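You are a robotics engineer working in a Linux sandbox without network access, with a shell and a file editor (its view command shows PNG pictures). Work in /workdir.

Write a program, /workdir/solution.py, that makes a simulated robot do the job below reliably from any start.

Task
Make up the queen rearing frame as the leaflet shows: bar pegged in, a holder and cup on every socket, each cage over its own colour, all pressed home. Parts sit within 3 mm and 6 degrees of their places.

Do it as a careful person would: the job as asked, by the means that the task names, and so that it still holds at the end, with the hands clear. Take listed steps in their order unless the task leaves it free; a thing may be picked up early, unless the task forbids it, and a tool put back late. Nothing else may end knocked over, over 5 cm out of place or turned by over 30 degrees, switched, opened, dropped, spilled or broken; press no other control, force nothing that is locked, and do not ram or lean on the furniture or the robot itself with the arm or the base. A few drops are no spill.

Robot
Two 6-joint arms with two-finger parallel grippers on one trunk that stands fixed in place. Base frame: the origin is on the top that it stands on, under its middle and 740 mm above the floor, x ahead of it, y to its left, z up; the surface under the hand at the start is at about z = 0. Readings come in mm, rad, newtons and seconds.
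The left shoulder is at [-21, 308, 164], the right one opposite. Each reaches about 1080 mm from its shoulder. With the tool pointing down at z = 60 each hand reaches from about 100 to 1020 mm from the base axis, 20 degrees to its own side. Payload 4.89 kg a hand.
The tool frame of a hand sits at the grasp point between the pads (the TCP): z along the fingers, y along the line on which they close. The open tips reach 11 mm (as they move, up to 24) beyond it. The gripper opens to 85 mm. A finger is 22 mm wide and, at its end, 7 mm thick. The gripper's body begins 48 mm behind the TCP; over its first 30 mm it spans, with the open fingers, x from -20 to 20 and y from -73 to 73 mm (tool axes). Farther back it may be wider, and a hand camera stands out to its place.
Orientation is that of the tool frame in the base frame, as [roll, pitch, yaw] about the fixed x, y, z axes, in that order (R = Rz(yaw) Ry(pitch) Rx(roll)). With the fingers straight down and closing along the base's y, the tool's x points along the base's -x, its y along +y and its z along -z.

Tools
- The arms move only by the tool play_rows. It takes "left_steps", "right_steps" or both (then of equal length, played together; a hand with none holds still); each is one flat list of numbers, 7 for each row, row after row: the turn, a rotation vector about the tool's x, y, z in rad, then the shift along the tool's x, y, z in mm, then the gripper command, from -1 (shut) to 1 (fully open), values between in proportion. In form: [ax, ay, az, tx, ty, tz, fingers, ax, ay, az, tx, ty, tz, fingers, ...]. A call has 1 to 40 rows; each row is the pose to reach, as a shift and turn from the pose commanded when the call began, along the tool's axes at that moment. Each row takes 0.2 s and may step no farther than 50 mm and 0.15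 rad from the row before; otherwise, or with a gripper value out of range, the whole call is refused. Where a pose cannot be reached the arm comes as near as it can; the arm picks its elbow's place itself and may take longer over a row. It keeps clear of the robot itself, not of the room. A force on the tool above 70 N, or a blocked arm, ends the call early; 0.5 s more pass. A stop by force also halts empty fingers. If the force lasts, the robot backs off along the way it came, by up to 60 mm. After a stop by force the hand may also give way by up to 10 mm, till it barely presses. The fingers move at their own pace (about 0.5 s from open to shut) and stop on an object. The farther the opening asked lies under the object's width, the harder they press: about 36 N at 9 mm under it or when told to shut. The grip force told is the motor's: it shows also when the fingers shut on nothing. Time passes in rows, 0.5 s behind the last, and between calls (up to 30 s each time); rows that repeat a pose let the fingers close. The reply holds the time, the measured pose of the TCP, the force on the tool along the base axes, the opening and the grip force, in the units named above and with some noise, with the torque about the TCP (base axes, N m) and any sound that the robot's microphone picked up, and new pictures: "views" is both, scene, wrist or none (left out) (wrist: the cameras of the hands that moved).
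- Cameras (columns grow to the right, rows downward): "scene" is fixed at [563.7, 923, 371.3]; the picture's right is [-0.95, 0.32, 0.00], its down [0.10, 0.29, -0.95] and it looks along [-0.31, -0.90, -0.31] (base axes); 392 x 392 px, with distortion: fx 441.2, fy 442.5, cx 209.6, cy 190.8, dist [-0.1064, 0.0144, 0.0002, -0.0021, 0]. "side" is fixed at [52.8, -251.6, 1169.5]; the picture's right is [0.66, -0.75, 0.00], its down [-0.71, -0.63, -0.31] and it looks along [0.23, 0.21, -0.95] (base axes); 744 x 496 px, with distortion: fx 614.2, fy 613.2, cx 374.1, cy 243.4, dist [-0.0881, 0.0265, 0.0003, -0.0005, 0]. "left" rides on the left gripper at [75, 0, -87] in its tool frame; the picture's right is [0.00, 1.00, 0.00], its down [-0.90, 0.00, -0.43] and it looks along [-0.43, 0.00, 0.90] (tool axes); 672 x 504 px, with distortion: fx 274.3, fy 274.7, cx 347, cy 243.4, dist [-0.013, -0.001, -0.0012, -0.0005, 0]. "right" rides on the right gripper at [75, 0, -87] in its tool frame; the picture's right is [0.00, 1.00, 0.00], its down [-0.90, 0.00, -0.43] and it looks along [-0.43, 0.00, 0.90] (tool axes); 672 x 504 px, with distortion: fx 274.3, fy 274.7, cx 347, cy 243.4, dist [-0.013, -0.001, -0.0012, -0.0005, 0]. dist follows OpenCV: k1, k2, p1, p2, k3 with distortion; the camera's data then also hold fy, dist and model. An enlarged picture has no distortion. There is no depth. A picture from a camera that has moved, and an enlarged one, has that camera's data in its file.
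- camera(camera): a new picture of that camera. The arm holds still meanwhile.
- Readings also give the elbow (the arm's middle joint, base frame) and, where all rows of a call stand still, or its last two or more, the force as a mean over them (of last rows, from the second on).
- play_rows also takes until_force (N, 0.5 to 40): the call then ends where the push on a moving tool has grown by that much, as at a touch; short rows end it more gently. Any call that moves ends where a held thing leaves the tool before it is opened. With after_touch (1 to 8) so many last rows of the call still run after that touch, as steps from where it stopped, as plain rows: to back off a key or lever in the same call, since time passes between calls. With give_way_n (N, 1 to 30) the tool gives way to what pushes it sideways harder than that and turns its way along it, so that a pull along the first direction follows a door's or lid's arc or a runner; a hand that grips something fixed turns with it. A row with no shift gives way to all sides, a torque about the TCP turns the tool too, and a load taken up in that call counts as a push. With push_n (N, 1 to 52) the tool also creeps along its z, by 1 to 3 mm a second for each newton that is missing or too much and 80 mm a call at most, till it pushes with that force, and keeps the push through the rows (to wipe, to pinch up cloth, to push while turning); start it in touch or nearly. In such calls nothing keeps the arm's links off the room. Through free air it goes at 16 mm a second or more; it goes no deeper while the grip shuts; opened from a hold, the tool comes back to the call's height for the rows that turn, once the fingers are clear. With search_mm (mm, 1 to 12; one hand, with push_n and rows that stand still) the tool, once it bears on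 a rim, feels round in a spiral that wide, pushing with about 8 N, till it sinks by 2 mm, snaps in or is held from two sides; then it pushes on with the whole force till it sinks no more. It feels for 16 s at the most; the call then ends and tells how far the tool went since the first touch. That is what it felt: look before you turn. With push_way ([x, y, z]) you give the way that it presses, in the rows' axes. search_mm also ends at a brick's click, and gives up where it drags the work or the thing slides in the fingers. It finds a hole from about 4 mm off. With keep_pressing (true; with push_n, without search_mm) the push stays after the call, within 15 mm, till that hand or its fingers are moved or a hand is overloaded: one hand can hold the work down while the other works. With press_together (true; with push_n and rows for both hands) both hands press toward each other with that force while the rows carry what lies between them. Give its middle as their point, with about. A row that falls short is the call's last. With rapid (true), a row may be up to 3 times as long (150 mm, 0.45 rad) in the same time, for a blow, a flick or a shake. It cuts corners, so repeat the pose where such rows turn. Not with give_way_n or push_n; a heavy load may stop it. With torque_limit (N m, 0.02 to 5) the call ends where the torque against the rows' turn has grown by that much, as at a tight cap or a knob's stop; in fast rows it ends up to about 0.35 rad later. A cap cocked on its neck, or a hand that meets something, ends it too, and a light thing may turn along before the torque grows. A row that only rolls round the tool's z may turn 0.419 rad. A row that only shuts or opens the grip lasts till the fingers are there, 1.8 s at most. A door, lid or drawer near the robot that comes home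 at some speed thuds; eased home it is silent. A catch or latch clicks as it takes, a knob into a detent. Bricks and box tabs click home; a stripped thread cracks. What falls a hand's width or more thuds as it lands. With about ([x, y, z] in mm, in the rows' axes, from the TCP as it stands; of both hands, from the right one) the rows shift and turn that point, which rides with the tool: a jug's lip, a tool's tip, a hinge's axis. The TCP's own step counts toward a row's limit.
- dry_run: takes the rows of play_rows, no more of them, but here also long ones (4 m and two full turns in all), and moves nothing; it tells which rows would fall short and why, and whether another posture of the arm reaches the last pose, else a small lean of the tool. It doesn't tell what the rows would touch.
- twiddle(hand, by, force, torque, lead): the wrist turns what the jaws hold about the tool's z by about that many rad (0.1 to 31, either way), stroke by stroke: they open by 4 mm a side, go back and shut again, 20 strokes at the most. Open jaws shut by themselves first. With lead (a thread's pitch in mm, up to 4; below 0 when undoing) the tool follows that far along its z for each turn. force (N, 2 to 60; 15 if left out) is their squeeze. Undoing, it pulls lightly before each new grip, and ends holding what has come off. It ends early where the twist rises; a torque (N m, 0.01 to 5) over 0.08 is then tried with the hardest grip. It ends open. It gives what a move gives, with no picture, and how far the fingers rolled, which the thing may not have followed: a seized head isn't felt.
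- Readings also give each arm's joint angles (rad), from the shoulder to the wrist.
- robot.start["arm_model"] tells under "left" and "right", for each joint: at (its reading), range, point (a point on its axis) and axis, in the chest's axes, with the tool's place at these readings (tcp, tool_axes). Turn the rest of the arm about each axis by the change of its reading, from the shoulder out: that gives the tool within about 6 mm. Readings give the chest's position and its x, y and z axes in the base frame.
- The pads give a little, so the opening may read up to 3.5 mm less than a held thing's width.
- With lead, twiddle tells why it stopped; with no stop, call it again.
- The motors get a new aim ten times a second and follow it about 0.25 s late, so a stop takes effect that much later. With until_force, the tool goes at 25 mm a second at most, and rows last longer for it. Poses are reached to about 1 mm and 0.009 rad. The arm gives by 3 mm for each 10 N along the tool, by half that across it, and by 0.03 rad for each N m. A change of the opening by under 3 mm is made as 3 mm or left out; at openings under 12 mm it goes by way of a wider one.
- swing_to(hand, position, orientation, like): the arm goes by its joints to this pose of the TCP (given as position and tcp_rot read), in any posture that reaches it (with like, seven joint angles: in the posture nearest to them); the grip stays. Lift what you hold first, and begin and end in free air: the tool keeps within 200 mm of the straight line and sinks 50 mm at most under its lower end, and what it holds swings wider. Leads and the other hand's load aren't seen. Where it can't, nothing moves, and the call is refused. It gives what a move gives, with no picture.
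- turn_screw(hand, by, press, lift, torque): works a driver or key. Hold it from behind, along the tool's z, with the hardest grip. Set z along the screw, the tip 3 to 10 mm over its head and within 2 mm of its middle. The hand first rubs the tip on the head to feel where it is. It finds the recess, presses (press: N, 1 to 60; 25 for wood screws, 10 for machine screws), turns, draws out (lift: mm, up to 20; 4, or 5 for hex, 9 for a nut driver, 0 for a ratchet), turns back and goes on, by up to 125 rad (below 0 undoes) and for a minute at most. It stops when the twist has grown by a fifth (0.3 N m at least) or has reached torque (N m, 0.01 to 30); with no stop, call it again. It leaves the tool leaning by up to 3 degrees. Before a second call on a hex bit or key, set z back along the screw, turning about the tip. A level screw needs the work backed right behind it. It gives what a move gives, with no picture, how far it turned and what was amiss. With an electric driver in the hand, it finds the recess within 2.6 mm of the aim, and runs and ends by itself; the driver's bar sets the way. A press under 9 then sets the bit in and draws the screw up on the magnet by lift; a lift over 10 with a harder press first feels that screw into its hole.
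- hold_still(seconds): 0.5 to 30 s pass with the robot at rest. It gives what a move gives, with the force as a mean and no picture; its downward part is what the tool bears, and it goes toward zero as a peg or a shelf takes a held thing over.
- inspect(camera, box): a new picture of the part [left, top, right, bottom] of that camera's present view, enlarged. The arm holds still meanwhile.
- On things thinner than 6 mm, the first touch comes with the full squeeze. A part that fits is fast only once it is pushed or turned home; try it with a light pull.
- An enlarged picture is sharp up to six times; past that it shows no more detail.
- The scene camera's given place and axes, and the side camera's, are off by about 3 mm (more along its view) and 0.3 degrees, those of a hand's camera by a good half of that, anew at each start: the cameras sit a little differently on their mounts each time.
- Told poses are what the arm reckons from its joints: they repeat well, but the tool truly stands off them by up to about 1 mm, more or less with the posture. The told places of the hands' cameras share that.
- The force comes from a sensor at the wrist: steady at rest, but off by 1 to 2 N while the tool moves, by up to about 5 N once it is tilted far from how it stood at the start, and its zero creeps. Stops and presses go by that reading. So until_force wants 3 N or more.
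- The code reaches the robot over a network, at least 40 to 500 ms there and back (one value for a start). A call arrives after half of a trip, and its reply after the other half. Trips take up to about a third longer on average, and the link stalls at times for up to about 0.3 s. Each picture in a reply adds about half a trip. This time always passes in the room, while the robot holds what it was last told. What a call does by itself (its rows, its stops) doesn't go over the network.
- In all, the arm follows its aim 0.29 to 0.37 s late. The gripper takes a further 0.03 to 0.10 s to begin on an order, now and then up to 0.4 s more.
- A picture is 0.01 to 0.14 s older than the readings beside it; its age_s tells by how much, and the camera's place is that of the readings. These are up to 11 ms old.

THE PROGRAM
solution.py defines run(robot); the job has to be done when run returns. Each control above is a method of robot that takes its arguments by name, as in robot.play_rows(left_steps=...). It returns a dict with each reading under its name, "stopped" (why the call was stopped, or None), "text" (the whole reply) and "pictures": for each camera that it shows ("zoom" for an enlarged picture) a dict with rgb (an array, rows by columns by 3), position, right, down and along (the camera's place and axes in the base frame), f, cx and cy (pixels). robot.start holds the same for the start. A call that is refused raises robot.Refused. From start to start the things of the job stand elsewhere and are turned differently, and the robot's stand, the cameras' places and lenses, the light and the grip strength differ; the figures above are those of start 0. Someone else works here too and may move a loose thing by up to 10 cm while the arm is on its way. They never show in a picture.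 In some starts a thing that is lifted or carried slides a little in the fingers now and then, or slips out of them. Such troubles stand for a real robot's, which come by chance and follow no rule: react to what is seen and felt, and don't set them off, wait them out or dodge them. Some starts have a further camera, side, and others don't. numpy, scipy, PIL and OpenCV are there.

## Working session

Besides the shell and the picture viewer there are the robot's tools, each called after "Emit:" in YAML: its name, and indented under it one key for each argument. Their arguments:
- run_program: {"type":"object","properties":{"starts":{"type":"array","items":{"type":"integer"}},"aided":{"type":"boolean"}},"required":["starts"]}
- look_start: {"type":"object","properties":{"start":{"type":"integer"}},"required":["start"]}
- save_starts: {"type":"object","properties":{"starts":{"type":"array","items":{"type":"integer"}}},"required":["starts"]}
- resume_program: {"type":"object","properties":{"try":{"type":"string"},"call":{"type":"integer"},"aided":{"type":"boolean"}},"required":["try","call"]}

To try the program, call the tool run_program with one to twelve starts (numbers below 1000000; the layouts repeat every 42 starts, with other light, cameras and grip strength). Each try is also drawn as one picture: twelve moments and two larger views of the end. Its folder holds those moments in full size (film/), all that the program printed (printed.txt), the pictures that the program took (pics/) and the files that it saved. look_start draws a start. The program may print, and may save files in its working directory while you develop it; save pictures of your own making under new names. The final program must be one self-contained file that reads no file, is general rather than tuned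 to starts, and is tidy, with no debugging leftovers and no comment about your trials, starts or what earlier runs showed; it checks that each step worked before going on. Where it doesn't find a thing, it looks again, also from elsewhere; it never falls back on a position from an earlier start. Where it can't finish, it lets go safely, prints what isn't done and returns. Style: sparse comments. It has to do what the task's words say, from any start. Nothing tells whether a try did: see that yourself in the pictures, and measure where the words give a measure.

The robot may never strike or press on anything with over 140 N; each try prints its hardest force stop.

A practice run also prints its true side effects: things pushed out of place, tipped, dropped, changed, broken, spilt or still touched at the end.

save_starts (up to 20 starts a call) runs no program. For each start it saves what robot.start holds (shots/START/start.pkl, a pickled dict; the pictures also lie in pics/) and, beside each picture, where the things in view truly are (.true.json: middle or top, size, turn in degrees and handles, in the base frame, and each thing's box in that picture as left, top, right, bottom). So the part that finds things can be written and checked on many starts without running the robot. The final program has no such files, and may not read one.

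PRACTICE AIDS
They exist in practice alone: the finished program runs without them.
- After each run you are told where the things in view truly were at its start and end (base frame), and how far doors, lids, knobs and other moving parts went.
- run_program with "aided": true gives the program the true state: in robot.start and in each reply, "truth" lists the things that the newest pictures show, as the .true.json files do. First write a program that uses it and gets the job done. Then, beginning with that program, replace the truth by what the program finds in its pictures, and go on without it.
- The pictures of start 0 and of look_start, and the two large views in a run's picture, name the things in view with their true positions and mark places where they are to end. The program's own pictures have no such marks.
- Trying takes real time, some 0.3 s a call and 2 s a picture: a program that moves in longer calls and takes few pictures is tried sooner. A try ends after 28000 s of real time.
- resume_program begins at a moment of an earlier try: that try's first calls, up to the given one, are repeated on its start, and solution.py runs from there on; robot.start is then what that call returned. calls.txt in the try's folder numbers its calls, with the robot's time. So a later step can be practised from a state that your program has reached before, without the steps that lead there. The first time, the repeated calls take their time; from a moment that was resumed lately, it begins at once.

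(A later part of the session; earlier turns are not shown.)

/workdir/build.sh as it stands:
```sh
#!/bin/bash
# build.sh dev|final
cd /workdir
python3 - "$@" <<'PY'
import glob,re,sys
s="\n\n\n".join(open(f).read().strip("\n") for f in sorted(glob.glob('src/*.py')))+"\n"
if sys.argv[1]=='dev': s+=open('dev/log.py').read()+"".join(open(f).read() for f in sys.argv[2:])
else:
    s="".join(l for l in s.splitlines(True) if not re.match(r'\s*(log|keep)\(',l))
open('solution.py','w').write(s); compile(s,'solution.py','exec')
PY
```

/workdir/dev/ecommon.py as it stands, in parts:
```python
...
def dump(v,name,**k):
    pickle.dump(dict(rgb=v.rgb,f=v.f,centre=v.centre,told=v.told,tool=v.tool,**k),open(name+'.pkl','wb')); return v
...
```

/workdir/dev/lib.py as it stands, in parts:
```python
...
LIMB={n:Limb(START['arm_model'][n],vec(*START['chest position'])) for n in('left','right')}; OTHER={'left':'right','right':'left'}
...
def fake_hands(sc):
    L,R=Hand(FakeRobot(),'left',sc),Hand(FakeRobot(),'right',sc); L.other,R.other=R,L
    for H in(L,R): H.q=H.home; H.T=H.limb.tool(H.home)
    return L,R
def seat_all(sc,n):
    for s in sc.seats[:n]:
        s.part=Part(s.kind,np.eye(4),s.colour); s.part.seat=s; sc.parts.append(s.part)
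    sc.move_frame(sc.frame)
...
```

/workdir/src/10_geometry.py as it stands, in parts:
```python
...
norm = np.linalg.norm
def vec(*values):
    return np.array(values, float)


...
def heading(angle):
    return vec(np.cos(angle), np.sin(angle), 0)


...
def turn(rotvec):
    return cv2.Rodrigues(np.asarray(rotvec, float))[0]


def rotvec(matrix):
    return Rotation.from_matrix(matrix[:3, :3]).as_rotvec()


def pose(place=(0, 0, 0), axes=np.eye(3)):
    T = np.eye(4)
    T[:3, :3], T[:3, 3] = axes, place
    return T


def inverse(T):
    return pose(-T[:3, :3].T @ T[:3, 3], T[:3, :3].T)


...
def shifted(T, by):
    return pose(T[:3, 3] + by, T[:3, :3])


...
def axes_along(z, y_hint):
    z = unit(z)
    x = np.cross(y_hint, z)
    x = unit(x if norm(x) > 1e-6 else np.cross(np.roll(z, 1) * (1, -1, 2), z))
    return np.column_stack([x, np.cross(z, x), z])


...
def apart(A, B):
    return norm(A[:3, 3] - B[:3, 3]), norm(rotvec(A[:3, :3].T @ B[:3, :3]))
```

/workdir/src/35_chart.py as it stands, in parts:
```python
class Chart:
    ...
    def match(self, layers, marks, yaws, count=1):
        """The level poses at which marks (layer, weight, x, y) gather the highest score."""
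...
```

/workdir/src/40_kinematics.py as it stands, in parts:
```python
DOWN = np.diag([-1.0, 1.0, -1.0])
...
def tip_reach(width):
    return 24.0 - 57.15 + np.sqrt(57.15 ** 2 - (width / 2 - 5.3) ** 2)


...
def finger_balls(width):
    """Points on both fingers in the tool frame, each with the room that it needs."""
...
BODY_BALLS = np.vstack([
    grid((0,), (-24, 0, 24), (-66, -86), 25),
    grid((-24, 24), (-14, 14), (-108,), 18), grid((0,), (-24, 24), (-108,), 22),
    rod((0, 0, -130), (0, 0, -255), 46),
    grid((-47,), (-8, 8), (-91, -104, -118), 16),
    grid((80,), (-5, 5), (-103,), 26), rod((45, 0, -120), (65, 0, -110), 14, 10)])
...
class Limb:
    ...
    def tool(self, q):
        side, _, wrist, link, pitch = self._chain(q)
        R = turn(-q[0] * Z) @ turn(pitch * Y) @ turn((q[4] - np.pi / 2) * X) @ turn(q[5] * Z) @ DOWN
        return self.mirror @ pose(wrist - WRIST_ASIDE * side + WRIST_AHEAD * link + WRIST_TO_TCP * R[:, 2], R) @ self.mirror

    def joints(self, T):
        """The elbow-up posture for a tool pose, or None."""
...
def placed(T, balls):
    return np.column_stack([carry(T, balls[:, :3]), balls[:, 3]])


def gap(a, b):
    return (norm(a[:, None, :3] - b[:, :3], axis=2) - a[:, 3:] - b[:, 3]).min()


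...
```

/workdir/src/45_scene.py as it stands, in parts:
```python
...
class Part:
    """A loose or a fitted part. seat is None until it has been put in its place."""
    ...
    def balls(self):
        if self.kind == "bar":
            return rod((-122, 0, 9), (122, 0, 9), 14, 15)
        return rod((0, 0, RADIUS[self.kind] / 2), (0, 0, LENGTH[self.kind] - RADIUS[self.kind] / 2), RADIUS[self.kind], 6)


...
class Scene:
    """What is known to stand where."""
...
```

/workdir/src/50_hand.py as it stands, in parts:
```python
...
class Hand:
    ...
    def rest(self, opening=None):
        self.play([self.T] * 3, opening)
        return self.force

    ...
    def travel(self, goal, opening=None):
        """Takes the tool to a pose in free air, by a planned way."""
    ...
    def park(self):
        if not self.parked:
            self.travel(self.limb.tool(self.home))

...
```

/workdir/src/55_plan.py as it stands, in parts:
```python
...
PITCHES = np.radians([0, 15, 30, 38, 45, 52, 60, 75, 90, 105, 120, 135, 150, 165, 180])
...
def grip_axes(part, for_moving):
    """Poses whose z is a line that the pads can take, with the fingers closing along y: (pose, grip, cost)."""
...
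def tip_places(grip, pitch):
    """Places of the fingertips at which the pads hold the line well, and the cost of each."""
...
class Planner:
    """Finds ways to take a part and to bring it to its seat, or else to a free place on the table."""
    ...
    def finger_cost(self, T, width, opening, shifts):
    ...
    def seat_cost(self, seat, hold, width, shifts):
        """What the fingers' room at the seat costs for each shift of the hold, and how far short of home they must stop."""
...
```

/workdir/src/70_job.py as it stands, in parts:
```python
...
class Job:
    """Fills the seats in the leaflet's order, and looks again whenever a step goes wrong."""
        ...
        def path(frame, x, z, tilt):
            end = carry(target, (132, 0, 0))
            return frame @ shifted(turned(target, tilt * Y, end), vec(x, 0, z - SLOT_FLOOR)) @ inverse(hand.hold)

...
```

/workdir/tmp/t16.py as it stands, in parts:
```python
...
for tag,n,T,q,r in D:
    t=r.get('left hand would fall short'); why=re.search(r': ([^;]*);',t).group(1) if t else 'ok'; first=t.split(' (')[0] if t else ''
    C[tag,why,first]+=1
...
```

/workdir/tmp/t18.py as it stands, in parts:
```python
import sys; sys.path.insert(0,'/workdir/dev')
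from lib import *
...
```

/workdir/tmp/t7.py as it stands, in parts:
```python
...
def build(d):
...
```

View /workdir/tmp/a.png

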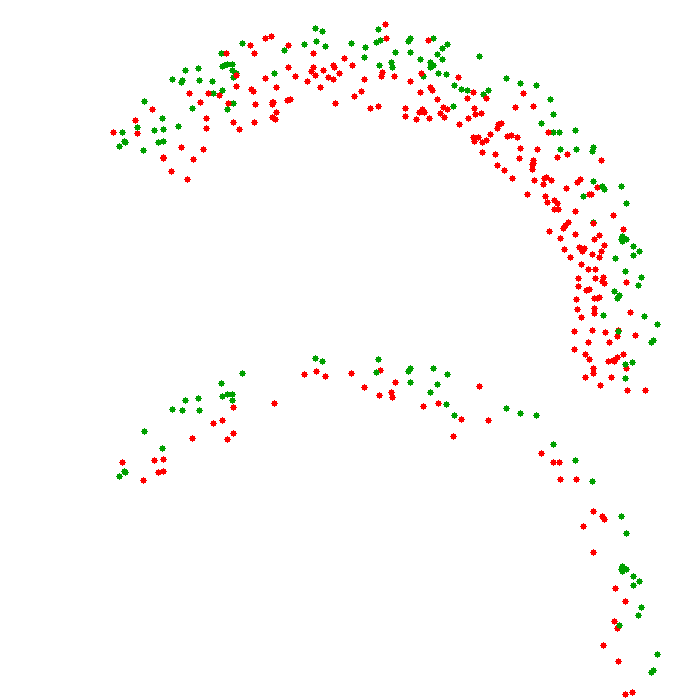

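```bash
cd /workdir && cat > dev/e12.py <<'E'

def run(robot):
    import re
    job=Job(robot); L,R=job.hands
    R.park(); L.park()
    rng=np.random.default_rng(1); out=[]
    def test(H,az,off,tilt,roll,z,w,flip=0):
        Rm=turn((az+off)*Z)@turn(tilt*Y)@DOWN@turn(roll*X)@turn(flip*np.pi*Z)
        Ts=[pose(vec(*L.foot,z)+r*heading(az),Rm) for r in np.arange(165,95,-2.0)]
        qh=H.limb.joints(shifted(Ts[0],60*heading(az)))
        if qh is None: return
        back=inverse(H.T); poses=[H.limb.tool(H.q+(qh-H.q)*s) for s in (0.33,0.66,1)]+Ts
        if any(apart(H.T,P)[1]>3.0 for P in poses): return
        steps=[float(v) for P in poses for v in (*rotvec(back@P),*(back@P)[:3,3],w/42.5-1)]
        try: r=robot.dry_run(**{H.name+'_steps':steps})
        except robot.Refused as e: print('refused',e); return
        out.append((H.name,az,off,tilt,roll,z,w,H.width,Ts,H.other.q,r.get(H.name+' hand would fall short')))
    L.travel(pose((380,420,200),DOWN),25)
    for w in (0,25,55,85): test(L,0,0,0.8,0,25,w)
    L.rest(60); L.rest()
    for w in (0,25,55,85): test(L,0,0,0.8,0,25,w)
    L.rest(25); L.rest()
    for az,off,tilt,z in itertools.product((0.8,0,-0.8,-1.5),(-0.8,-0.4,0,0.4,0.8),(0.6,0.8,1.05),(22,45,80)): test(L,az,off,tilt,0,z,25)
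    L.travel(pose((150,740,420),turn(0.8*Z)@DOWN),25)
    R.travel(pose((380,150,250),turn(-1.0*Z)@DOWN),25)
    for az,off,tilt,z,flip in itertools.product((0,-0.8,-1.5),(-0.8,0,0.8),(0.2,0.5,0.8,1.05),(22,80),(0,1)): test(R,az,off,tilt,0,z,25,flip)
    pickle.dump(out,open('dry.pkl','wb'))
    for o in out[:8]: print(o[6],o[7],o[-1][:30],o[-1][-150:])
    R.park(); L.park()
E
./build.sh dev dev/e12.py
```

```text
(no output)
```

Emit:
run_program:
  starts: [0]

```text
start 0: the program ran to its end; ended at 110 s after 319 calls; force stops 0; side effects: none; picture: runs/028_start0/film.png
truly, at the start (base frame, mm): rearing frame middle [426.0, 26.0, 41.0], turned -93.0 degrees; cell bar middle [465.0, 335.0, 19.0], turned -90.0 degrees; locking peg middle [359.0, 218.0, 15.0], turned -66.0 degrees; locking peg middle [363.0, 399.0, 15.0], turned 93.0 degrees; cell cup middle [363.0, -285.0, 17.0], turned 75.0 degrees; cell cup middle [495.0, -372.0, 17.0], turned -14.0 degrees; cell cup middle [418.0, -333.0, 17.0], turned 64.0 degrees; cell cup middle [397.0, -287.0, 17.0], turned 36.0 degrees; cell cup middle [339.0, -169.0, 17.0], turned -104.0 degrees; cup holder middle [298.0, 412.0, 16.0], turned 66.0 degrees; queen cage middle [498.0, -259.0, 20.0], turned -166.0 degrees; cup holder middle [178.0, 407.0, 8.0], turned -113.0 degrees; queen cage middle [222.0, -428.0, 11.0], turned -124.0 degrees; cup holder middle [293.0, 257.0, 16.0], turned 12.0 degrees; queen cage middle [501.0, -167.0, 20.0], turned -99.0 degrees; cup holder middle [219.0, 232.0, 8.0], turned -172.0 degrees
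truly, at the end (base frame, mm): rearing frame middle [426.0, 26.0, 41.0], turned -93.0 degrees; cell bar middle [465.0, 335.0, 19.0], turned -90.0 degrees; locking peg middle [359.0, 218.0, 15.0], turned -66.0 degrees; locking peg middle [363.0, 399.0, 15.0], turned 93.0 degrees; cell cup middle [363.0, -285.0, 17.0], turned 75.0 degrees; cell cup middle [495.0, -372.0, 17.0], turned -14.0 degrees; cell cup middle [418.0, -333.0, 17.0], turned 64.0 degrees; cell cup middle [397.0, -287.0, 17.0], turned 36.0 degrees; cell cup middle [339.0, -169.0, 17.0], turned -104.0 degrees; cup holder middle [298.0, 412.0, 16.0], turned 66.0 degrees; queen cage middle [498.0, -259.0, 20.0], turned -166.0 degrees; cup holder middle [178.0, 407.0, 8.0], turned -113.0 degrees; queen cage middle [222.0, -428.0, 11.0], turned -124.0 degrees; cup holder middle [293.0, 257.0, 16.0], turned 12.0 degrees; queen cage middle [501.0, -167.0, 20.0], turned -99.0 degrees; cup holder middle [219.0, 232.0, 8.0], turned -172.0 degrees
0 25.2 row 33, 34, 35, 36, 37, 38 (ro ow 33, 34, 35, 36, 37, 38 (row 33: the arm would meet the robot's body; short by 4.0 mm and 0.0 rad; no clear posture reaches the last pose from here)
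25 25.2 row 33, 34, 35, 36, 37, 38 (ro ow 33, 34, 35, 36, 37, 38 (row 33: the arm would meet the robot's body; short by 4.0 mm and 0.0 rad; no clear posture reaches the last pose from here)
55 25.2 row 33, 34, 35, 36, 37, 38 (ro ow 33, 34, 35, 36, 37, 38 (row 33: the arm would meet the robot's body; short by 4.0 mm and 0.0 rad; no clear posture reaches the last pose from here)
85 25.2 row 33, 34, 35, 36, 37, 38 (ro ow 33, 34, 35, 36, 37, 38 (row 33: the arm would meet the robot's body; short by 4.0 mm and 0.0 rad; no clear posture reaches the last pose from here)
0 60.5 row 35, 36, 37, 38 (row 35: th row 35, 36, 37, 38 (row 35: the arm would meet the robot's body; short by 3.0 mm and 0.0 rad; no clear posture reaches the last pose from here)
25 60.5 row 35, 36, 37, 38 (row 35: th row 35, 36, 37, 38 (row 35: the arm would meet the robot's body; short by 3.0 mm and 0.0 rad; no clear posture reaches the last pose from here)
55 60.5 row 35, 36, 37, 38 (row 35: th row 35, 36, 37, 38 (row 35: the arm would meet the robot's body; short by 3.0 mm and 0.0 rad; no clear posture reaches the last pose from here)
85 60.5 row 35, 36, 37, 38 (row 35: th row 35, 36, 37, 38 (row 35: the arm would meet the robot's body; short by 3.0 mm and 0.0 rad; no clear posture reaches the last pose from here)
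```

```bash
cd /workdir && cat > tmp/t19.py <<'E'
import sys,re; sys.path.insert(0,'/workdir/dev')
from lib import *
D=pickle.load(open('runs/028_start0/dry.pkl','rb'))
L,R=LIMB['left'],LIMB['right']; line=''
for n,az,off,tilt,roll,z,w,W,Ts,oq,t in D[8:]:
    if t:
        m=re.match(r'row (\d+)',t); k=int(m.group(1))-4; why=re.search(r': ([^;]*);',t).group(1); sh=float(re.search(r'short by ([\d.]+)',t).group(1))
    else: k,why,sh=len(Ts),'ok',0
    if k<=0: s='   --- %s'%why[:22].replace('the arm would meet','')
    else:
        T=Ts[min(k,len(Ts)-1)]; T=shifted(T,sh*heading(az)); r=norm(T[:2,3]-L.shoulder[:2]); limb=LIMB[n]; q=limb.joints(T)
        if q is None: s='%3.0f noq'%r
        else:
            up=limb.balls(q)[0] if n=='left' else np.vstack(L.balls(oq))
            s='%3.0f f%2.0f h%2.0f w%3.0f %s'%(r,gap(placed(T,finger_balls(25)),up),gap(placed(T,BODY_BALLS),up),gap(limb.balls(q)[2],up),'' if 'body' in why else why[:6])
    key=(n,az,off,tilt)
    if line and key!=last: print(line); line=''
    last=key; line+=('%s %4.1f %4.1f %.2f'%(n[0],az,off,tilt) if not line else '')+' | z%d %-22s'%(z,s)
print(line)
E
python3 tmp/t19.py | awk 'NR%2==1 || /^r/' | cut -c1-135
```

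```text
l  0.8 -0.8 0.60 | z22 135 f29 h35 w 25       | z45 128 f23 h28 w 37       | z80 129 f27 h36 w 64      
l  0.8 -0.8 1.05 | z22 114 f 5 h51 w 85       | z45 132 f27 h74 w107       | z80 132 f37 h77 w120      
l  0.8 -0.4 0.80 | z22 102 f-5 h20 w 56       | z45 125 f20 h43 w 86       | z80 125 f32 h50 w106      
l  0.8  0.0 0.60 | z22 112 f14 h-4 w 40       | z45 123 f26 h 7 w 64       | z80 124 f34 h17 w 89      
l  0.8  0.0 1.05 | z22 105 f 3 h49 w108       | z45 128 f29 h71 w134       | z80 128 f40 h75 w146      
l  0.8  0.4 0.80 | z22 113 f 6 h10 w 73       | z45 131 f26 h27 w100       | z80 131 f38 h35 w118      
l  0.8  0.8 0.60 | z22    ---  the            | z45    ---  the            | z80 161 f49 h16 w104      
l  0.8  0.8 1.05 | z22 119 f10 h27 w103       | z45 130 f25 h35 w118       | z80 130 f35 h41 w132      
l  0.0 -0.8 0.80 | z22 116 f 8 h35 w 45       | z45 134 f28 h53 w 70       | z80 134 f40 h59 w 90      
l  0.0 -0.4 0.60 | z22 113 f 9 h 8 w 30       | z45 127 f23 h21 w 57       | z80 129 f36 h32 w 82      
l  0.0 -0.4 1.05 | z22 108 f 0 h57 w102       | z45 132 f27 h80 w128       | z80 129 f35 h80 w138      
l  0.0  0.0 0.80 | z22 108 f 7 h19 w 70       | z45 128 f29 h39 w 98       | z80 128 f41 h46 w117      
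l  0.0  0.4 0.60 | z22 135 f30 h 2 w 59       | z45 137 f33 h 4 w 74       | z80 132 f35 h10 w 95      
l  0.0  0.4 1.05 | z22 114 f 6 h45 w113       | z45 135 f30 h64 w136       | z80 132 f38 h66 w146      
l  0.0  0.8 0.80 | z22 142 f34 h15 w 84       | z45 143 f37 h15 w 96       | z80 133 f30 h15 w110      
l -0.8 -0.8 0.60 | z22 134 f28 h34 w 25       | z45 132 f27 h32 w 39       | z80 132 f30 h39 w 65      
l -0.8 -0.8 1.05 | z22 119 f10 h56 w 89       | z45 134 f28 h76 w108       | z80 132 f37 h77 w120      
l -0.8 -0.4 0.80 | z22 114 f 7 h32 w 66       | z45 133 f28 h51 w 92       | z80 133 f40 h58 w111      
l -0.8  0.0 0.60 | z22 110 f12 h-6 w 38       | z45 124 f27 h 8 w 65       | z80 126 f36 h19 w 90      
l -0.8  0.0 1.05 | z22 107 f 5 h51 w109       | z45 129 f30 h72 w134       | z80 127 f39 h74 w145      
l -0.8  0.4 0.80 | z22 109 f 2 h 6 w 70       | z45 131 f26 h27 w100       | z80 131 f38 h35 w118      
l -0.8  0.8 0.60 | z22 167 f61 h12 w 71       | z45    ---  the            | z80 160 f48 h15 w104      
l -0.8  0.8 1.05 | z22 116 f 7 h24 w100       | z45 135 f29 h40 w122       | z80 133 f37 h43 w134      
l -1.5 -0.8 0.80 | z22    ---  the            | z45    ---  the            | z80    ---  the           
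l -1.5 -0.4 0.60 | z22 111 f 7 h 6 w 29       | z45 123 f19 h17 w 54       | z80 124 f32 h27 w 79      
l -1.5 -0.4 1.05 | z22    ---  the            | z45    ---  the            | z80    ---  the           
l -1.5  0.0 0.80 | z22 102 f 2 h13 w 65       | z45 123 f24 h34 w 94       | z80 122 f35 h41 w113      
l -1.5  0.4 0.60 | z22 133 f28 h 0 w 57       | z45 136 f32 h 3 w 74       | z80 120 f22 h-1 w 88      
l -1.5  0.4 1.05 | z22 103 f-5 h35 w103       | z45 120 f16 h49 w124       | z80 119 f25 h53 w136      
l -1.5  0.8 0.80 | z22 140 f32 h13 w 82       | z45 142 f36 h14 w 95       | z80 131 f28 h13 w108      
r  0.0 -0.8 0.20 | z22    ---  the            | z22    ---  the            | z80    ---  the            | z80    ---  the           
r  0.0 -0.8 0.50 | z22    ---  the            | z22    ---  the            | z80    ---  the            | z80    ---  the           
r  0.0 -0.8 0.80 | z22    ---  the            | z22    ---  the            | z80    ---  the            | z80    ---  the           
r  0.0 -0.8 1.05 | z22    ---  the            | z22    ---  the            | z80    ---  the            | z80    ---  the           
r  0.0  0.0 0.20 | z22    ---  the            | z22    ---  the            | z80    ---  the            | z80    ---  the           
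r  0.0  0.0 0.50 | z22    ---  the            | z22    ---  the           
r -0.8 -0.8 0.20 | z22    ---  the            | z22 136 f27 h 9 w 27       | z80    ---  the            | z80 158 f51 h11 w 14 the ar
r -0.8 -0.8 0.50 | z22 134 f28 h-1 w 94 the ar | z22 129 f24 h33 w 92       | z80 168 f71 h16 w 88 the ar | z80 131 f36 h29 w 71      
r -0.8 -0.8 0.80 | z22 121 f13 h26 w156       | z22 121 f13 h53 w156       | z80 133 f39 h35 w139       | z80 133 f39 h59 w139      
r -0.8 -0.8 1.05 | z22 118 f 9 h55 w193       | z22 118 f 9 h55 w193       | z80 133 f38 h65 w190       | z80 133 f38 h78 w190      
r -0.8  0.0 0.20 | z22 161 f47 h-6 w 19 the ar | z22    --- joint 6 at its end (1  | z80 166 f32 h-5 w -1 the ar | z80    ---  the     
r -0.8  0.0 0.50 | z22 127 f30 h-6 w 53 the ar | z22    --- joint 6 at its end (1  | z80 130 f22 h 6 w 31 the ar | z80    --- joint 6 a
r -0.8  0.0 0.80 | z22 106 f 5 h 9 w100       | z22    --- joint 6 at its end (1  | z80 128 f35 h22 w 95       | z80    --- joint 6 at 
r -0.8  0.0 1.05 | z22 105 f 3 h34 w148       | z22    --- joint 6 at its end (1  | z80 128 f40 h39 w145       | z80    --- joint 6 at 
r -0.8  0.8 0.20 | z22    ---  the            | z22    --- joint 6 at its end (1  | z80    ---  the            | z80    ---  the       
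r -0.8  0.8 0.50 | z22 152 f25 h21 w 21 the ar | z22    --- joint 6 at its end (1  | z80    ---  the            | z80    ---  the      
r -0.8  0.8 0.80 | z22 117 f 9 h 3 w 39 the ar | z22    --- joint 6 at its end (1  | z80 168 f14 h28 w 71 the ar | z80    ---  the     
r -0.8  0.8 1.05 | z22 114 f 5 h 7 w 62       | z22    --- joint 6 at its end (1  | z80 155 f12 h24 w 86 the ar | z80    ---  the      
r -1.5 -0.8 0.20 | z22    --- joint 6 at its end (1  | z22 139 f30 h36 w 86       | z80    ---  the            | z80    ---  the       
r -1.5 -0.8 0.50 | z22    --- joint 6 at its end (1  | z22    ---  the            | z80    ---  the            | z80    ---  the       
r -1.5 -0.8 0.80 | z22    --- joint 6 at its end (1  | z22    ---  the            | z80    ---  the            | z80    ---  the       
r -1.5 -0.8 1.05 | z22    ---  the            | z22    ---  the            | z80    ---  the            | z80    ---  the           
r -1.5  0.0 0.20 | z22 155 f63 h 9 w111 the ar | z22 111 f19 h 4 w 71 the ar | z80 153 f68 h 9 w 96 the ar | z80 118 f35 h11 w 76 the a
r -1.5  0.0 0.50 | z22 116 f19 h 6 w131 the ar | z22 104 f 7 h28 w119       | z80 120 f34 h16 w127 the ar | z80 120 f34 h44 w127      
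r -1.5  0.0 0.80 | z22    ---  the            | z22    ---  the            | z80 124 f37 h57 w187       | z80 124 f37 h77 w187      
r -1.5  0.0 1.05 | z22    ---  the            | z22    ---  the            | z80    ---  the            | z80    ---  the           
r -1.5  0.8 0.20 | z22 137 f28 h12 w 68       | z22    --- joint 6 at its end (1  | z80 118 f11 h-3 w 40 the ar | z80    --- joint 6 at
r -1.5  0.8 0.50 | z22 127 f22 h20 w 82       | z22    --- joint 6 at its end (1  | z80 122 f28 h21 w 56       | z80    --- joint 6 at 
r -1.5  0.8 0.80 | z22 121 f13 h42 w122       | z22    --- joint 6 at its end (1  | z80 125 f31 h51 w102       | z80    --- joint 6 at 
r -1.5  0.8 1.05 | z22 116 f 7 h53 w160       | z22    --- joint 6 at its end (1  | z80 127 f32 h73 w146       | z80    --- joint 6 at 
```

```bash
cd /workdir
cat > tmp/t20.py <<'E'
import sys,time; sys.path.insert(0,'/workdir/dev')
from lib import *
k=pickle.load(open('runs/025_start0/scenes.pkl','rb'))[0]
sc=Scene(); sc.bench=k['bench']; sc.frame=k['frame']; hands=fake_hands(sc); seat_all(sc,10); seat=sc.seats[10]
way=heading(2.0); p=Part('cup',pose(vec(400,-330,8+5.8)-8.5*way,axes_along(way,np.cross(Z,way)))); sc.parts.append(p)
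P=Planner(sc,p); A,grip,extra=grip_axes(p,False)[0]
for pitch in PITCHES[2:9]:
    width=grip[-1]; T = A @ pose(axes=axes_along((-np.sin(pitch), 0, -np.cos(pitch)) * np.ones(3), Y)) @ pose(-tip_reach(width) * Z)
    tips,costs=tip_places(grip,pitch); shifts=tips@A[:3,:3].T
    c,sh=P.seat_cost(seat,inverse(A)@T,width,shifts@A[:3,:3]); f=P.finger_cost(T,width,width+9,shifts)
    print(round(np.degrees(pitch)),len(tips),np.isfinite(c).sum(),np.isfinite(f).sum(),np.isfinite(c+f).sum(),(c+f+costs).min())
    if round(np.degrees(pitch))==45: print(tips[np.isfinite(c)][:,[0,2]].tolist()); print(tips[np.isfinite(f)][:,[0,2]].tolist())
E
python3 tmp/t20.py
```

```text
30 171 49 21 8 5.007204955018153
38 166 44 20 6 6.8540272290272615
45 163 32 20 3 8.921349832272865
[[-10.0, 14.0], [-10.0, 15.5], [-10.0, 17.0], [-9.0, 14.0], [-9.0, 15.5], [-9.0, 17.0], [-9.0, 18.5], [-8.0, 14.0], [-8.0, 15.5], [-8.0, 17.0], [-8.0, 18.5], [-7.0, 14.0], [-7.0, 15.5], [-7.0, 17.0], [-7.0, 18.5], [-6.0, 14.0], [-6.0, 15.5], [-6.0, 17.0], [-5.0, 14.0], [-5.0, 15.5], [-5.0, 17.0], [-4.0, 14.0], [-4.0, 15.5], [-3.0, 14.0], [-2.0, 14.0], [-1.0, 11.0], [-1.0, 12.5], [0.0, 11.0], [1.0, 11.0], [2.0, 9.5], [4.0, 6.5], [4.0, 8.0]]
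[[2.0, -1.0], [2.0, 0.5], [2.0, 2.0], [2.0, 3.5], [2.0, 5.0], [2.0, 6.5], [2.0, 8.0], [2.0, 9.5], [3.0, 0.5], [3.0, 2.0], [3.0, 3.5], [3.0, 5.0], [3.0, 6.5], [3.0, 8.0], [4.0, 0.5], [4.0, 2.0], [4.0, 3.5], [4.0, 5.0], [4.0, 6.5], [4.0, 8.0]]
52 162 24 21 1 13.244479159097958
60 159 28 22 0 inf
75 159 0 31 0 inf
90 160 0 44 0 inf
```

```bash
cd /workdir && for r in 025_start0 026_start33; do grep -v "^ *[0-9]* *view" runs/$r/log.txt | grep -B9 -A7 "not in the fingers" | cut -c1-200; done; grep -v "^ *[0-9]* *view" runs/026_start33/log.txt | grep -E "pick holder|plug|staging" | cut -c1-200; grep -E " grip | stopped" runs/026_start33/log.txt | tail -18
```

```text
4431       push 2.50 [-4.8 -3.3 47.1] 0.00 
4433       push 2.30 [-2.9 -2.  49.4] 0.00 
4435     PRESS cup -0.70 49.40 
4437 SEAT the cup on green 1
4437     plan cost 1.10
4437    pick cup [ 396.9 -286.9   16.2] [0. 0. 1.] right tool [-0. -0. -1.] hold [-0.  0. -1.] [ 0.   0.  33.5] open 9.00 short 0.00
4444     follow [-0.   0.3  0.1] 0.40 0.75
4449     follow [-0.2  0.2 -0.1] 0.30 0.62
4456     grip [-0. -0. -0.] 11.50 [-1.6 -0.9  0.8]
4459 SETBACK the cup is not in the fingers
4467   patch orange [ 409. -243.] 102 [('cup', 0.77, 0.94), ('peg', 0.0, 0.0)]
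4467      -> cup [ 408.6 -243.3   13.8] [0.2 1.  0. ]
4467 SEAT the cup on green 2
4467     plan cost inf
4467     plan cost 1.10
4467    pick cup [ 363.4 -284.8   16. ] [-0.  0.  1.] right tool [ 0. -0. -1.] hold [-0. -0. -1.] [ 1.  -0.  33.5] open 9.00 short 0.00
4478     follow [-0.2  0.1  0. ] 0.20 0.78
3718       push 1.80 [-2.7 -1.3 45.6] 0.00 
3720       push 1.80 [-3.1 -1.2 48.7] 0.00 
3721     PRESS cup -1.20 48.70 
3723 SEAT the cup on green 1
3723     plan cost 2.80
3723    pick cup [ 264.9 -345.6   16.8] [ 0. -0.  1.] right tool [-0.  -0.2 -1. ] hold [-0.3 -0.  -1. ] [12.9 -0.  33.5] open 9.00 short 0.00
3735     follow [ 0.1 -0.   0.1] 0.60 0.86
3741     follow [-0.   0.5 -0.1] 0.40 0.80
3749     grip [-0.   0.   0.2] 11.50 [ 0.9 -0.7  0. ]
3751 SETBACK the cup is not in the fingers
3759   patch orange [ 282. -361.] 95 [('cup', 0.8, 0.95), ('peg', 0.0, 0.0)]
3759      -> cup [ 281.  -360.1   13.5] [ 0.8 -0.7  0. ]
3759 SEAT the cup on green 2
3759     plan cost 1.40
3759    pick cup [ 323.5 -363.5   16.5] [ 0. -0.  1.] right tool [-0.  0. -1.] hold [-0. -0. -1.] [-9.  -0.  33.5] open 9.00 short 0.00
3766     follow [-0.1  0.2  0.1] 0.50 0.83
3772     follow [ 0.  -0.1  0.1] 0.70 0.87
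--
3996       push 2.00 [-1.4 -2.  43.1] 0.00 
3998       push 1.80 [-2.4 -2.9 50.5] 0.00 
3999     PRESS cup -1.20 50.50 
4001 SEAT the cage on blue 1
4001     plan cost 2.00
4001    pick blue cage [ 254.7 -522.    17.3] [0.9 0.5 0.2] right tool [-0.5 -0.3 -0.8] hold [-0.7 -0.  -0.7] [29.2  0.  50. ] open 9.00 short 0
4009     follow [-0.3 -0.1 -0.1] 0.10 0.76
4014     follow [ 0.4 -0.   0.1] 0.00 0.77
4023     grip [ 0.6 -0.   0.1] 22.60 [-0.7 -3.9 -1. ]
4025 SETBACK the blue cage is not in the fingers
4033   patch blue [ 295. -587.] 732 [('cage', 0.73, 0.93)]
4033      -> blue cage [ 296.1 -587.1   11.4] [0.9 0.5 0. ]
4033 SEAT the cage on blue 2
4033     plan cost 2.50
4033    pick blue cage [ 296.1 -587.1   11.4] [0.9 0.5 0. ] right tool [-0.5 -0.3 -0.8] hold [ 0.8 -0.  -0.6] [-36.   0.  48.] open 9.00 short 0
4045     follow [ 0.1 -0.2 -0.2] 0.30 0.71
4051     follow [-0.4 -0.4 -0.1] 0.10 0.72
2575    pick holder [139.9  53.7   6.9] [ 0.8  0.6 -0. ] left tool [-0.6 -0.5 -0.6] hold [-0.6 -0.  -0.8] [ 2.6  0.  33.7] open 9.00 short 0.00
2629     plug [ 0.8  0.1 -0.1] 14.93
2650    pick holder [ 34.7 174.    7.7] [ 0.5 -0.9  0. ] left tool [-0.3  0.5 -0.8] hold [-0.8 -0.  -0.6] [ 6.7  0.  30.4] open 9.00 short 2.00
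2700     plug [0.3 0.8 0.2] 14.43
2723    pick holder [ 44.4 262.2   7.7] [-0.5 -0.9  0. ] left tool [ 0.3  0.5 -0.8] hold [-0.8 -0.  -0.6] [ 6.7  0.  30.4] open 9.00 short 2.00
2778     plug [-0.4  0.6  0.6] 8.84
2801    staging to [223.3  -0.1   8. ] [-0.4 -0.9  0. ]
2801    pick holder [32.1 84.3  7.8] [ 0.7 -0.7  0. ] left tool [-0.2 -0.2 -1. ] hold [ 0.  1. -0.] [ -5.5 -10.5  22.1] open 9.00 short 0.00
2870    pick holder [217.8  -9.4   7.7] [-0.4 -0.9  0. ] right tool [ 0.2  0.6 -0.8] hold [ 0.8 -0.  -0.6] [-6.7 -0.  30.4] open 9.00 short 2.00
2915     plug [0.1 0.2 0.9] 13.52
3694     plug [0.  0.6 0.7] 8.10
3811     plug [0.4 0.2 0.2] 8.41
3884     plug [0.2 0.3 1.2] -0.26
3972     plug [-0.2 -0.7  0.2] 7.76
4091     plug [0.6 0.5 1.4] 8.57
4171     plug [-0.2 -0.1  1.3] 8.82
4195    staging to [ 189.2 -117.5   11.8] [ 0.3 -1.   0. ]
4317     plug [-0.5 -0.1  1.7] 10.50
4396     plug [0.3 0.1 0.9] 8.42
2324     grip [ 0.4  0.  -1. ] 14.10 [ 1.  -0.7  1.3]
2462     grip [-0.1  0.   0.1] 14.10 [ 0.6 -0.6  0.9]
2598     grip [-0.6  0.  -0.1] 15.90 [ 0.  -0.2  1.3]
2671     grip [-0.2  0.   0.4] 15.90 [-0.5 -1.3  1.9]
2749     grip [ 0.2 -0.  -0.1] 15.90 [ 0.9 -1.5  1.7]
2821     grip [ 0.3 -0.   0. ] 20.70 [ 0.7 -0.7  1.8]
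2887     grip [ 0.1  0.  -0.2] 15.90 [ 2.3  3.5 -1.4]
3664     grip [ 0.9 -0.  -0.7] 11.50 [1.1 0.7 0.2]
3749     grip [-0.   0.   0.2] 11.50 [ 0.9 -0.7  0. ]
3780     grip [ 0.1 -0.   0.4] 11.50 [ 1.4 -0.1 -0.3]
3858     grip [ 0.2  0.  -0.1] 11.50 [ 0.2 -1.6 -1.5]
3939     grip [-0.1 -0.  -0.9] 11.10 [1.6 0.6 0.3]
4023     grip [ 0.6 -0.   0.1] 22.60 [-0.7 -3.9 -1. ]
4059     grip [-0.3 -0.   0.1] 23.70 [-0.7 -4.1 -0.1]
4139     grip [-0.9 -0.  -0. ] 22.90 [ 0.4 -0.3 -0.7]
4227     grip [-0.1 -0.   0.3] 23.30 [1.2 0.2 0.5]
4285     grip [-0.  -0.  -0.1] 23.30 [ 0.8  0.2 -0.1]
4364     grip [-0.3  0.   0.2] 23.30 [-0.5 -5.  -0.4]
```

```bash
cd /workdir && grep -v "^ *[0-9]* *view" runs/025_start0/log.txt | sed -n '/SEAT the holder on yellow 1/,/SEAT the holder on white 1/p' | grep -v " push" | cut -c1-200; grep -E "failed|no look|short \[" runs/02[56]*/log.txt | cut -c1-200 | head -20
```

```text
3386 SEAT the holder on yellow 1
3386     plan cost inf
3386     plan cost inf
3386     plan cost 3.10
3386     plan cost inf
3386     plan cost 3.10
3386     plan cost 9.60
3386    staging to [270.4 148.    8. ] [-1.   0.1  0. ]
3386    pick holder [219.2 231.6   7.6] [ 0.1 -1.   0. ] left tool [-0.3 -0.1 -1. ] hold [-0.  1.  0.] [  4.6 -10.5  19.4] open 9.00 short 0.00
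3405     follow [-0.1  0.   0.1] 0.10 0.90
3411     follow [-0.1 -0.1  0. ] 0.10 0.88
3420     grip [ 0.   0.  -0.2] 21.30 [-1.5  0.9  0.8]
3463   patch white [259. 152.] 105 [('holder', 0.87, 0.85), ('cage', 0.0, 0.0)]
3463      -> holder [260.3 152.7   7.7] [-1.   0.1  0. ]
3463 SEAT the holder on yellow 2
3463     plan cost 11.10
3463    pick holder [260.3 152.7   7.7] [-1.   0.1  0. ] left tool [ 0.8 -0.  -0.6] hold [-0.6 -0.  -0.8] [ 1.8  0.  34.3] open 9.00 short 0.00
3476     follow [0.1 0.1 0.1] 0.20 0.77
3482     follow [0.1 0.1 0.3] 0.10 0.81
3490     grip [-7.1  0.   5.2] 0.00 [-0.6 -0.2  6. ]
3492 SETBACK the holder is not where it was
3505   patch white [273. 476.] 82 [('holder', 0.0, 0.0), ('cage', 0.0, 0.0)]
3513   patch white [261. 166.] 108 [('holder', 0.78, 0.66), ('cage', 0.0, 0.0)]
3513      -> holder [262.8 166.6   7.8] [-1.   0.2  0. ]
3513 SEAT the holder on yellow 3
3513     plan cost 12.90
3513    pick holder [262.8 166.6   7.8] [-1.   0.2  0. ] right tool [ 0.8 -0.2 -0.5] hold [-0.5 -0.  -0.9] [-1.3  0.  33.7] open 6.00 short 0.00
3522 SETBACK no free way for the right arm
3522 SEAT the holder on yellow 4
3522     plan cost inf
3522     plan cost 15.80
3522    pick holder [262.8 166.6   7.8] [-1.   0.2  0. ] right tool [ 0.5  0.1 -0.9] hold [ 0.9 -0.  -0.5] [-7.1  0.  30.3] open 9.00 short 2.00
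3542     follow [-0.7  0.2  0.3] 0.10 0.76
3548     follow [-0.2 -0.3  0.2] 0.30 0.67
3557     grip [ 0.2  0.  -0.1] 15.70 [-1.9  1.5  0.2]
3565     in hand (array([ 0.2, -0.4,  0.1]), 0.9, 0.68) (array([ 0.2, -0.4,  0.2]), 1.0, 0.68)
3565     frame [ 0.1 -0.8 -0.2] -0.17 0.71
3572     in hand (array([ 0.1,  0.1, -0.2]), -0.1, 0.62) (array([ 0.2,  0.1, -0.3]), 0.0, 0.62)
3572     frame [-0.3  0.1 -0.2] -0.11 0.66
3586     plug [-0.1  0.4  0.9] 10.86
3593     frame [-0.   0.9  0. ] 0.28 0.63
3593     stands [-0.3 -0.6  1.4] 0.30 0.72
3606     PRESS holder 0.50 9.00 snap
3608 SEAT the holder on white 1
runs/026_start33/log.txt:  86       short [ 281.  -188.8  143.9] [ 1.1  0.4  1.6  2.1  1.7 -2.1] [ 353.7 -141.4  205.9] [ 0.9  0.3  1.6  2.   1.7 -1.9] 3
runs/026_start33/log.txt:  86    look failed the left arm did not arrive: it fell short
```

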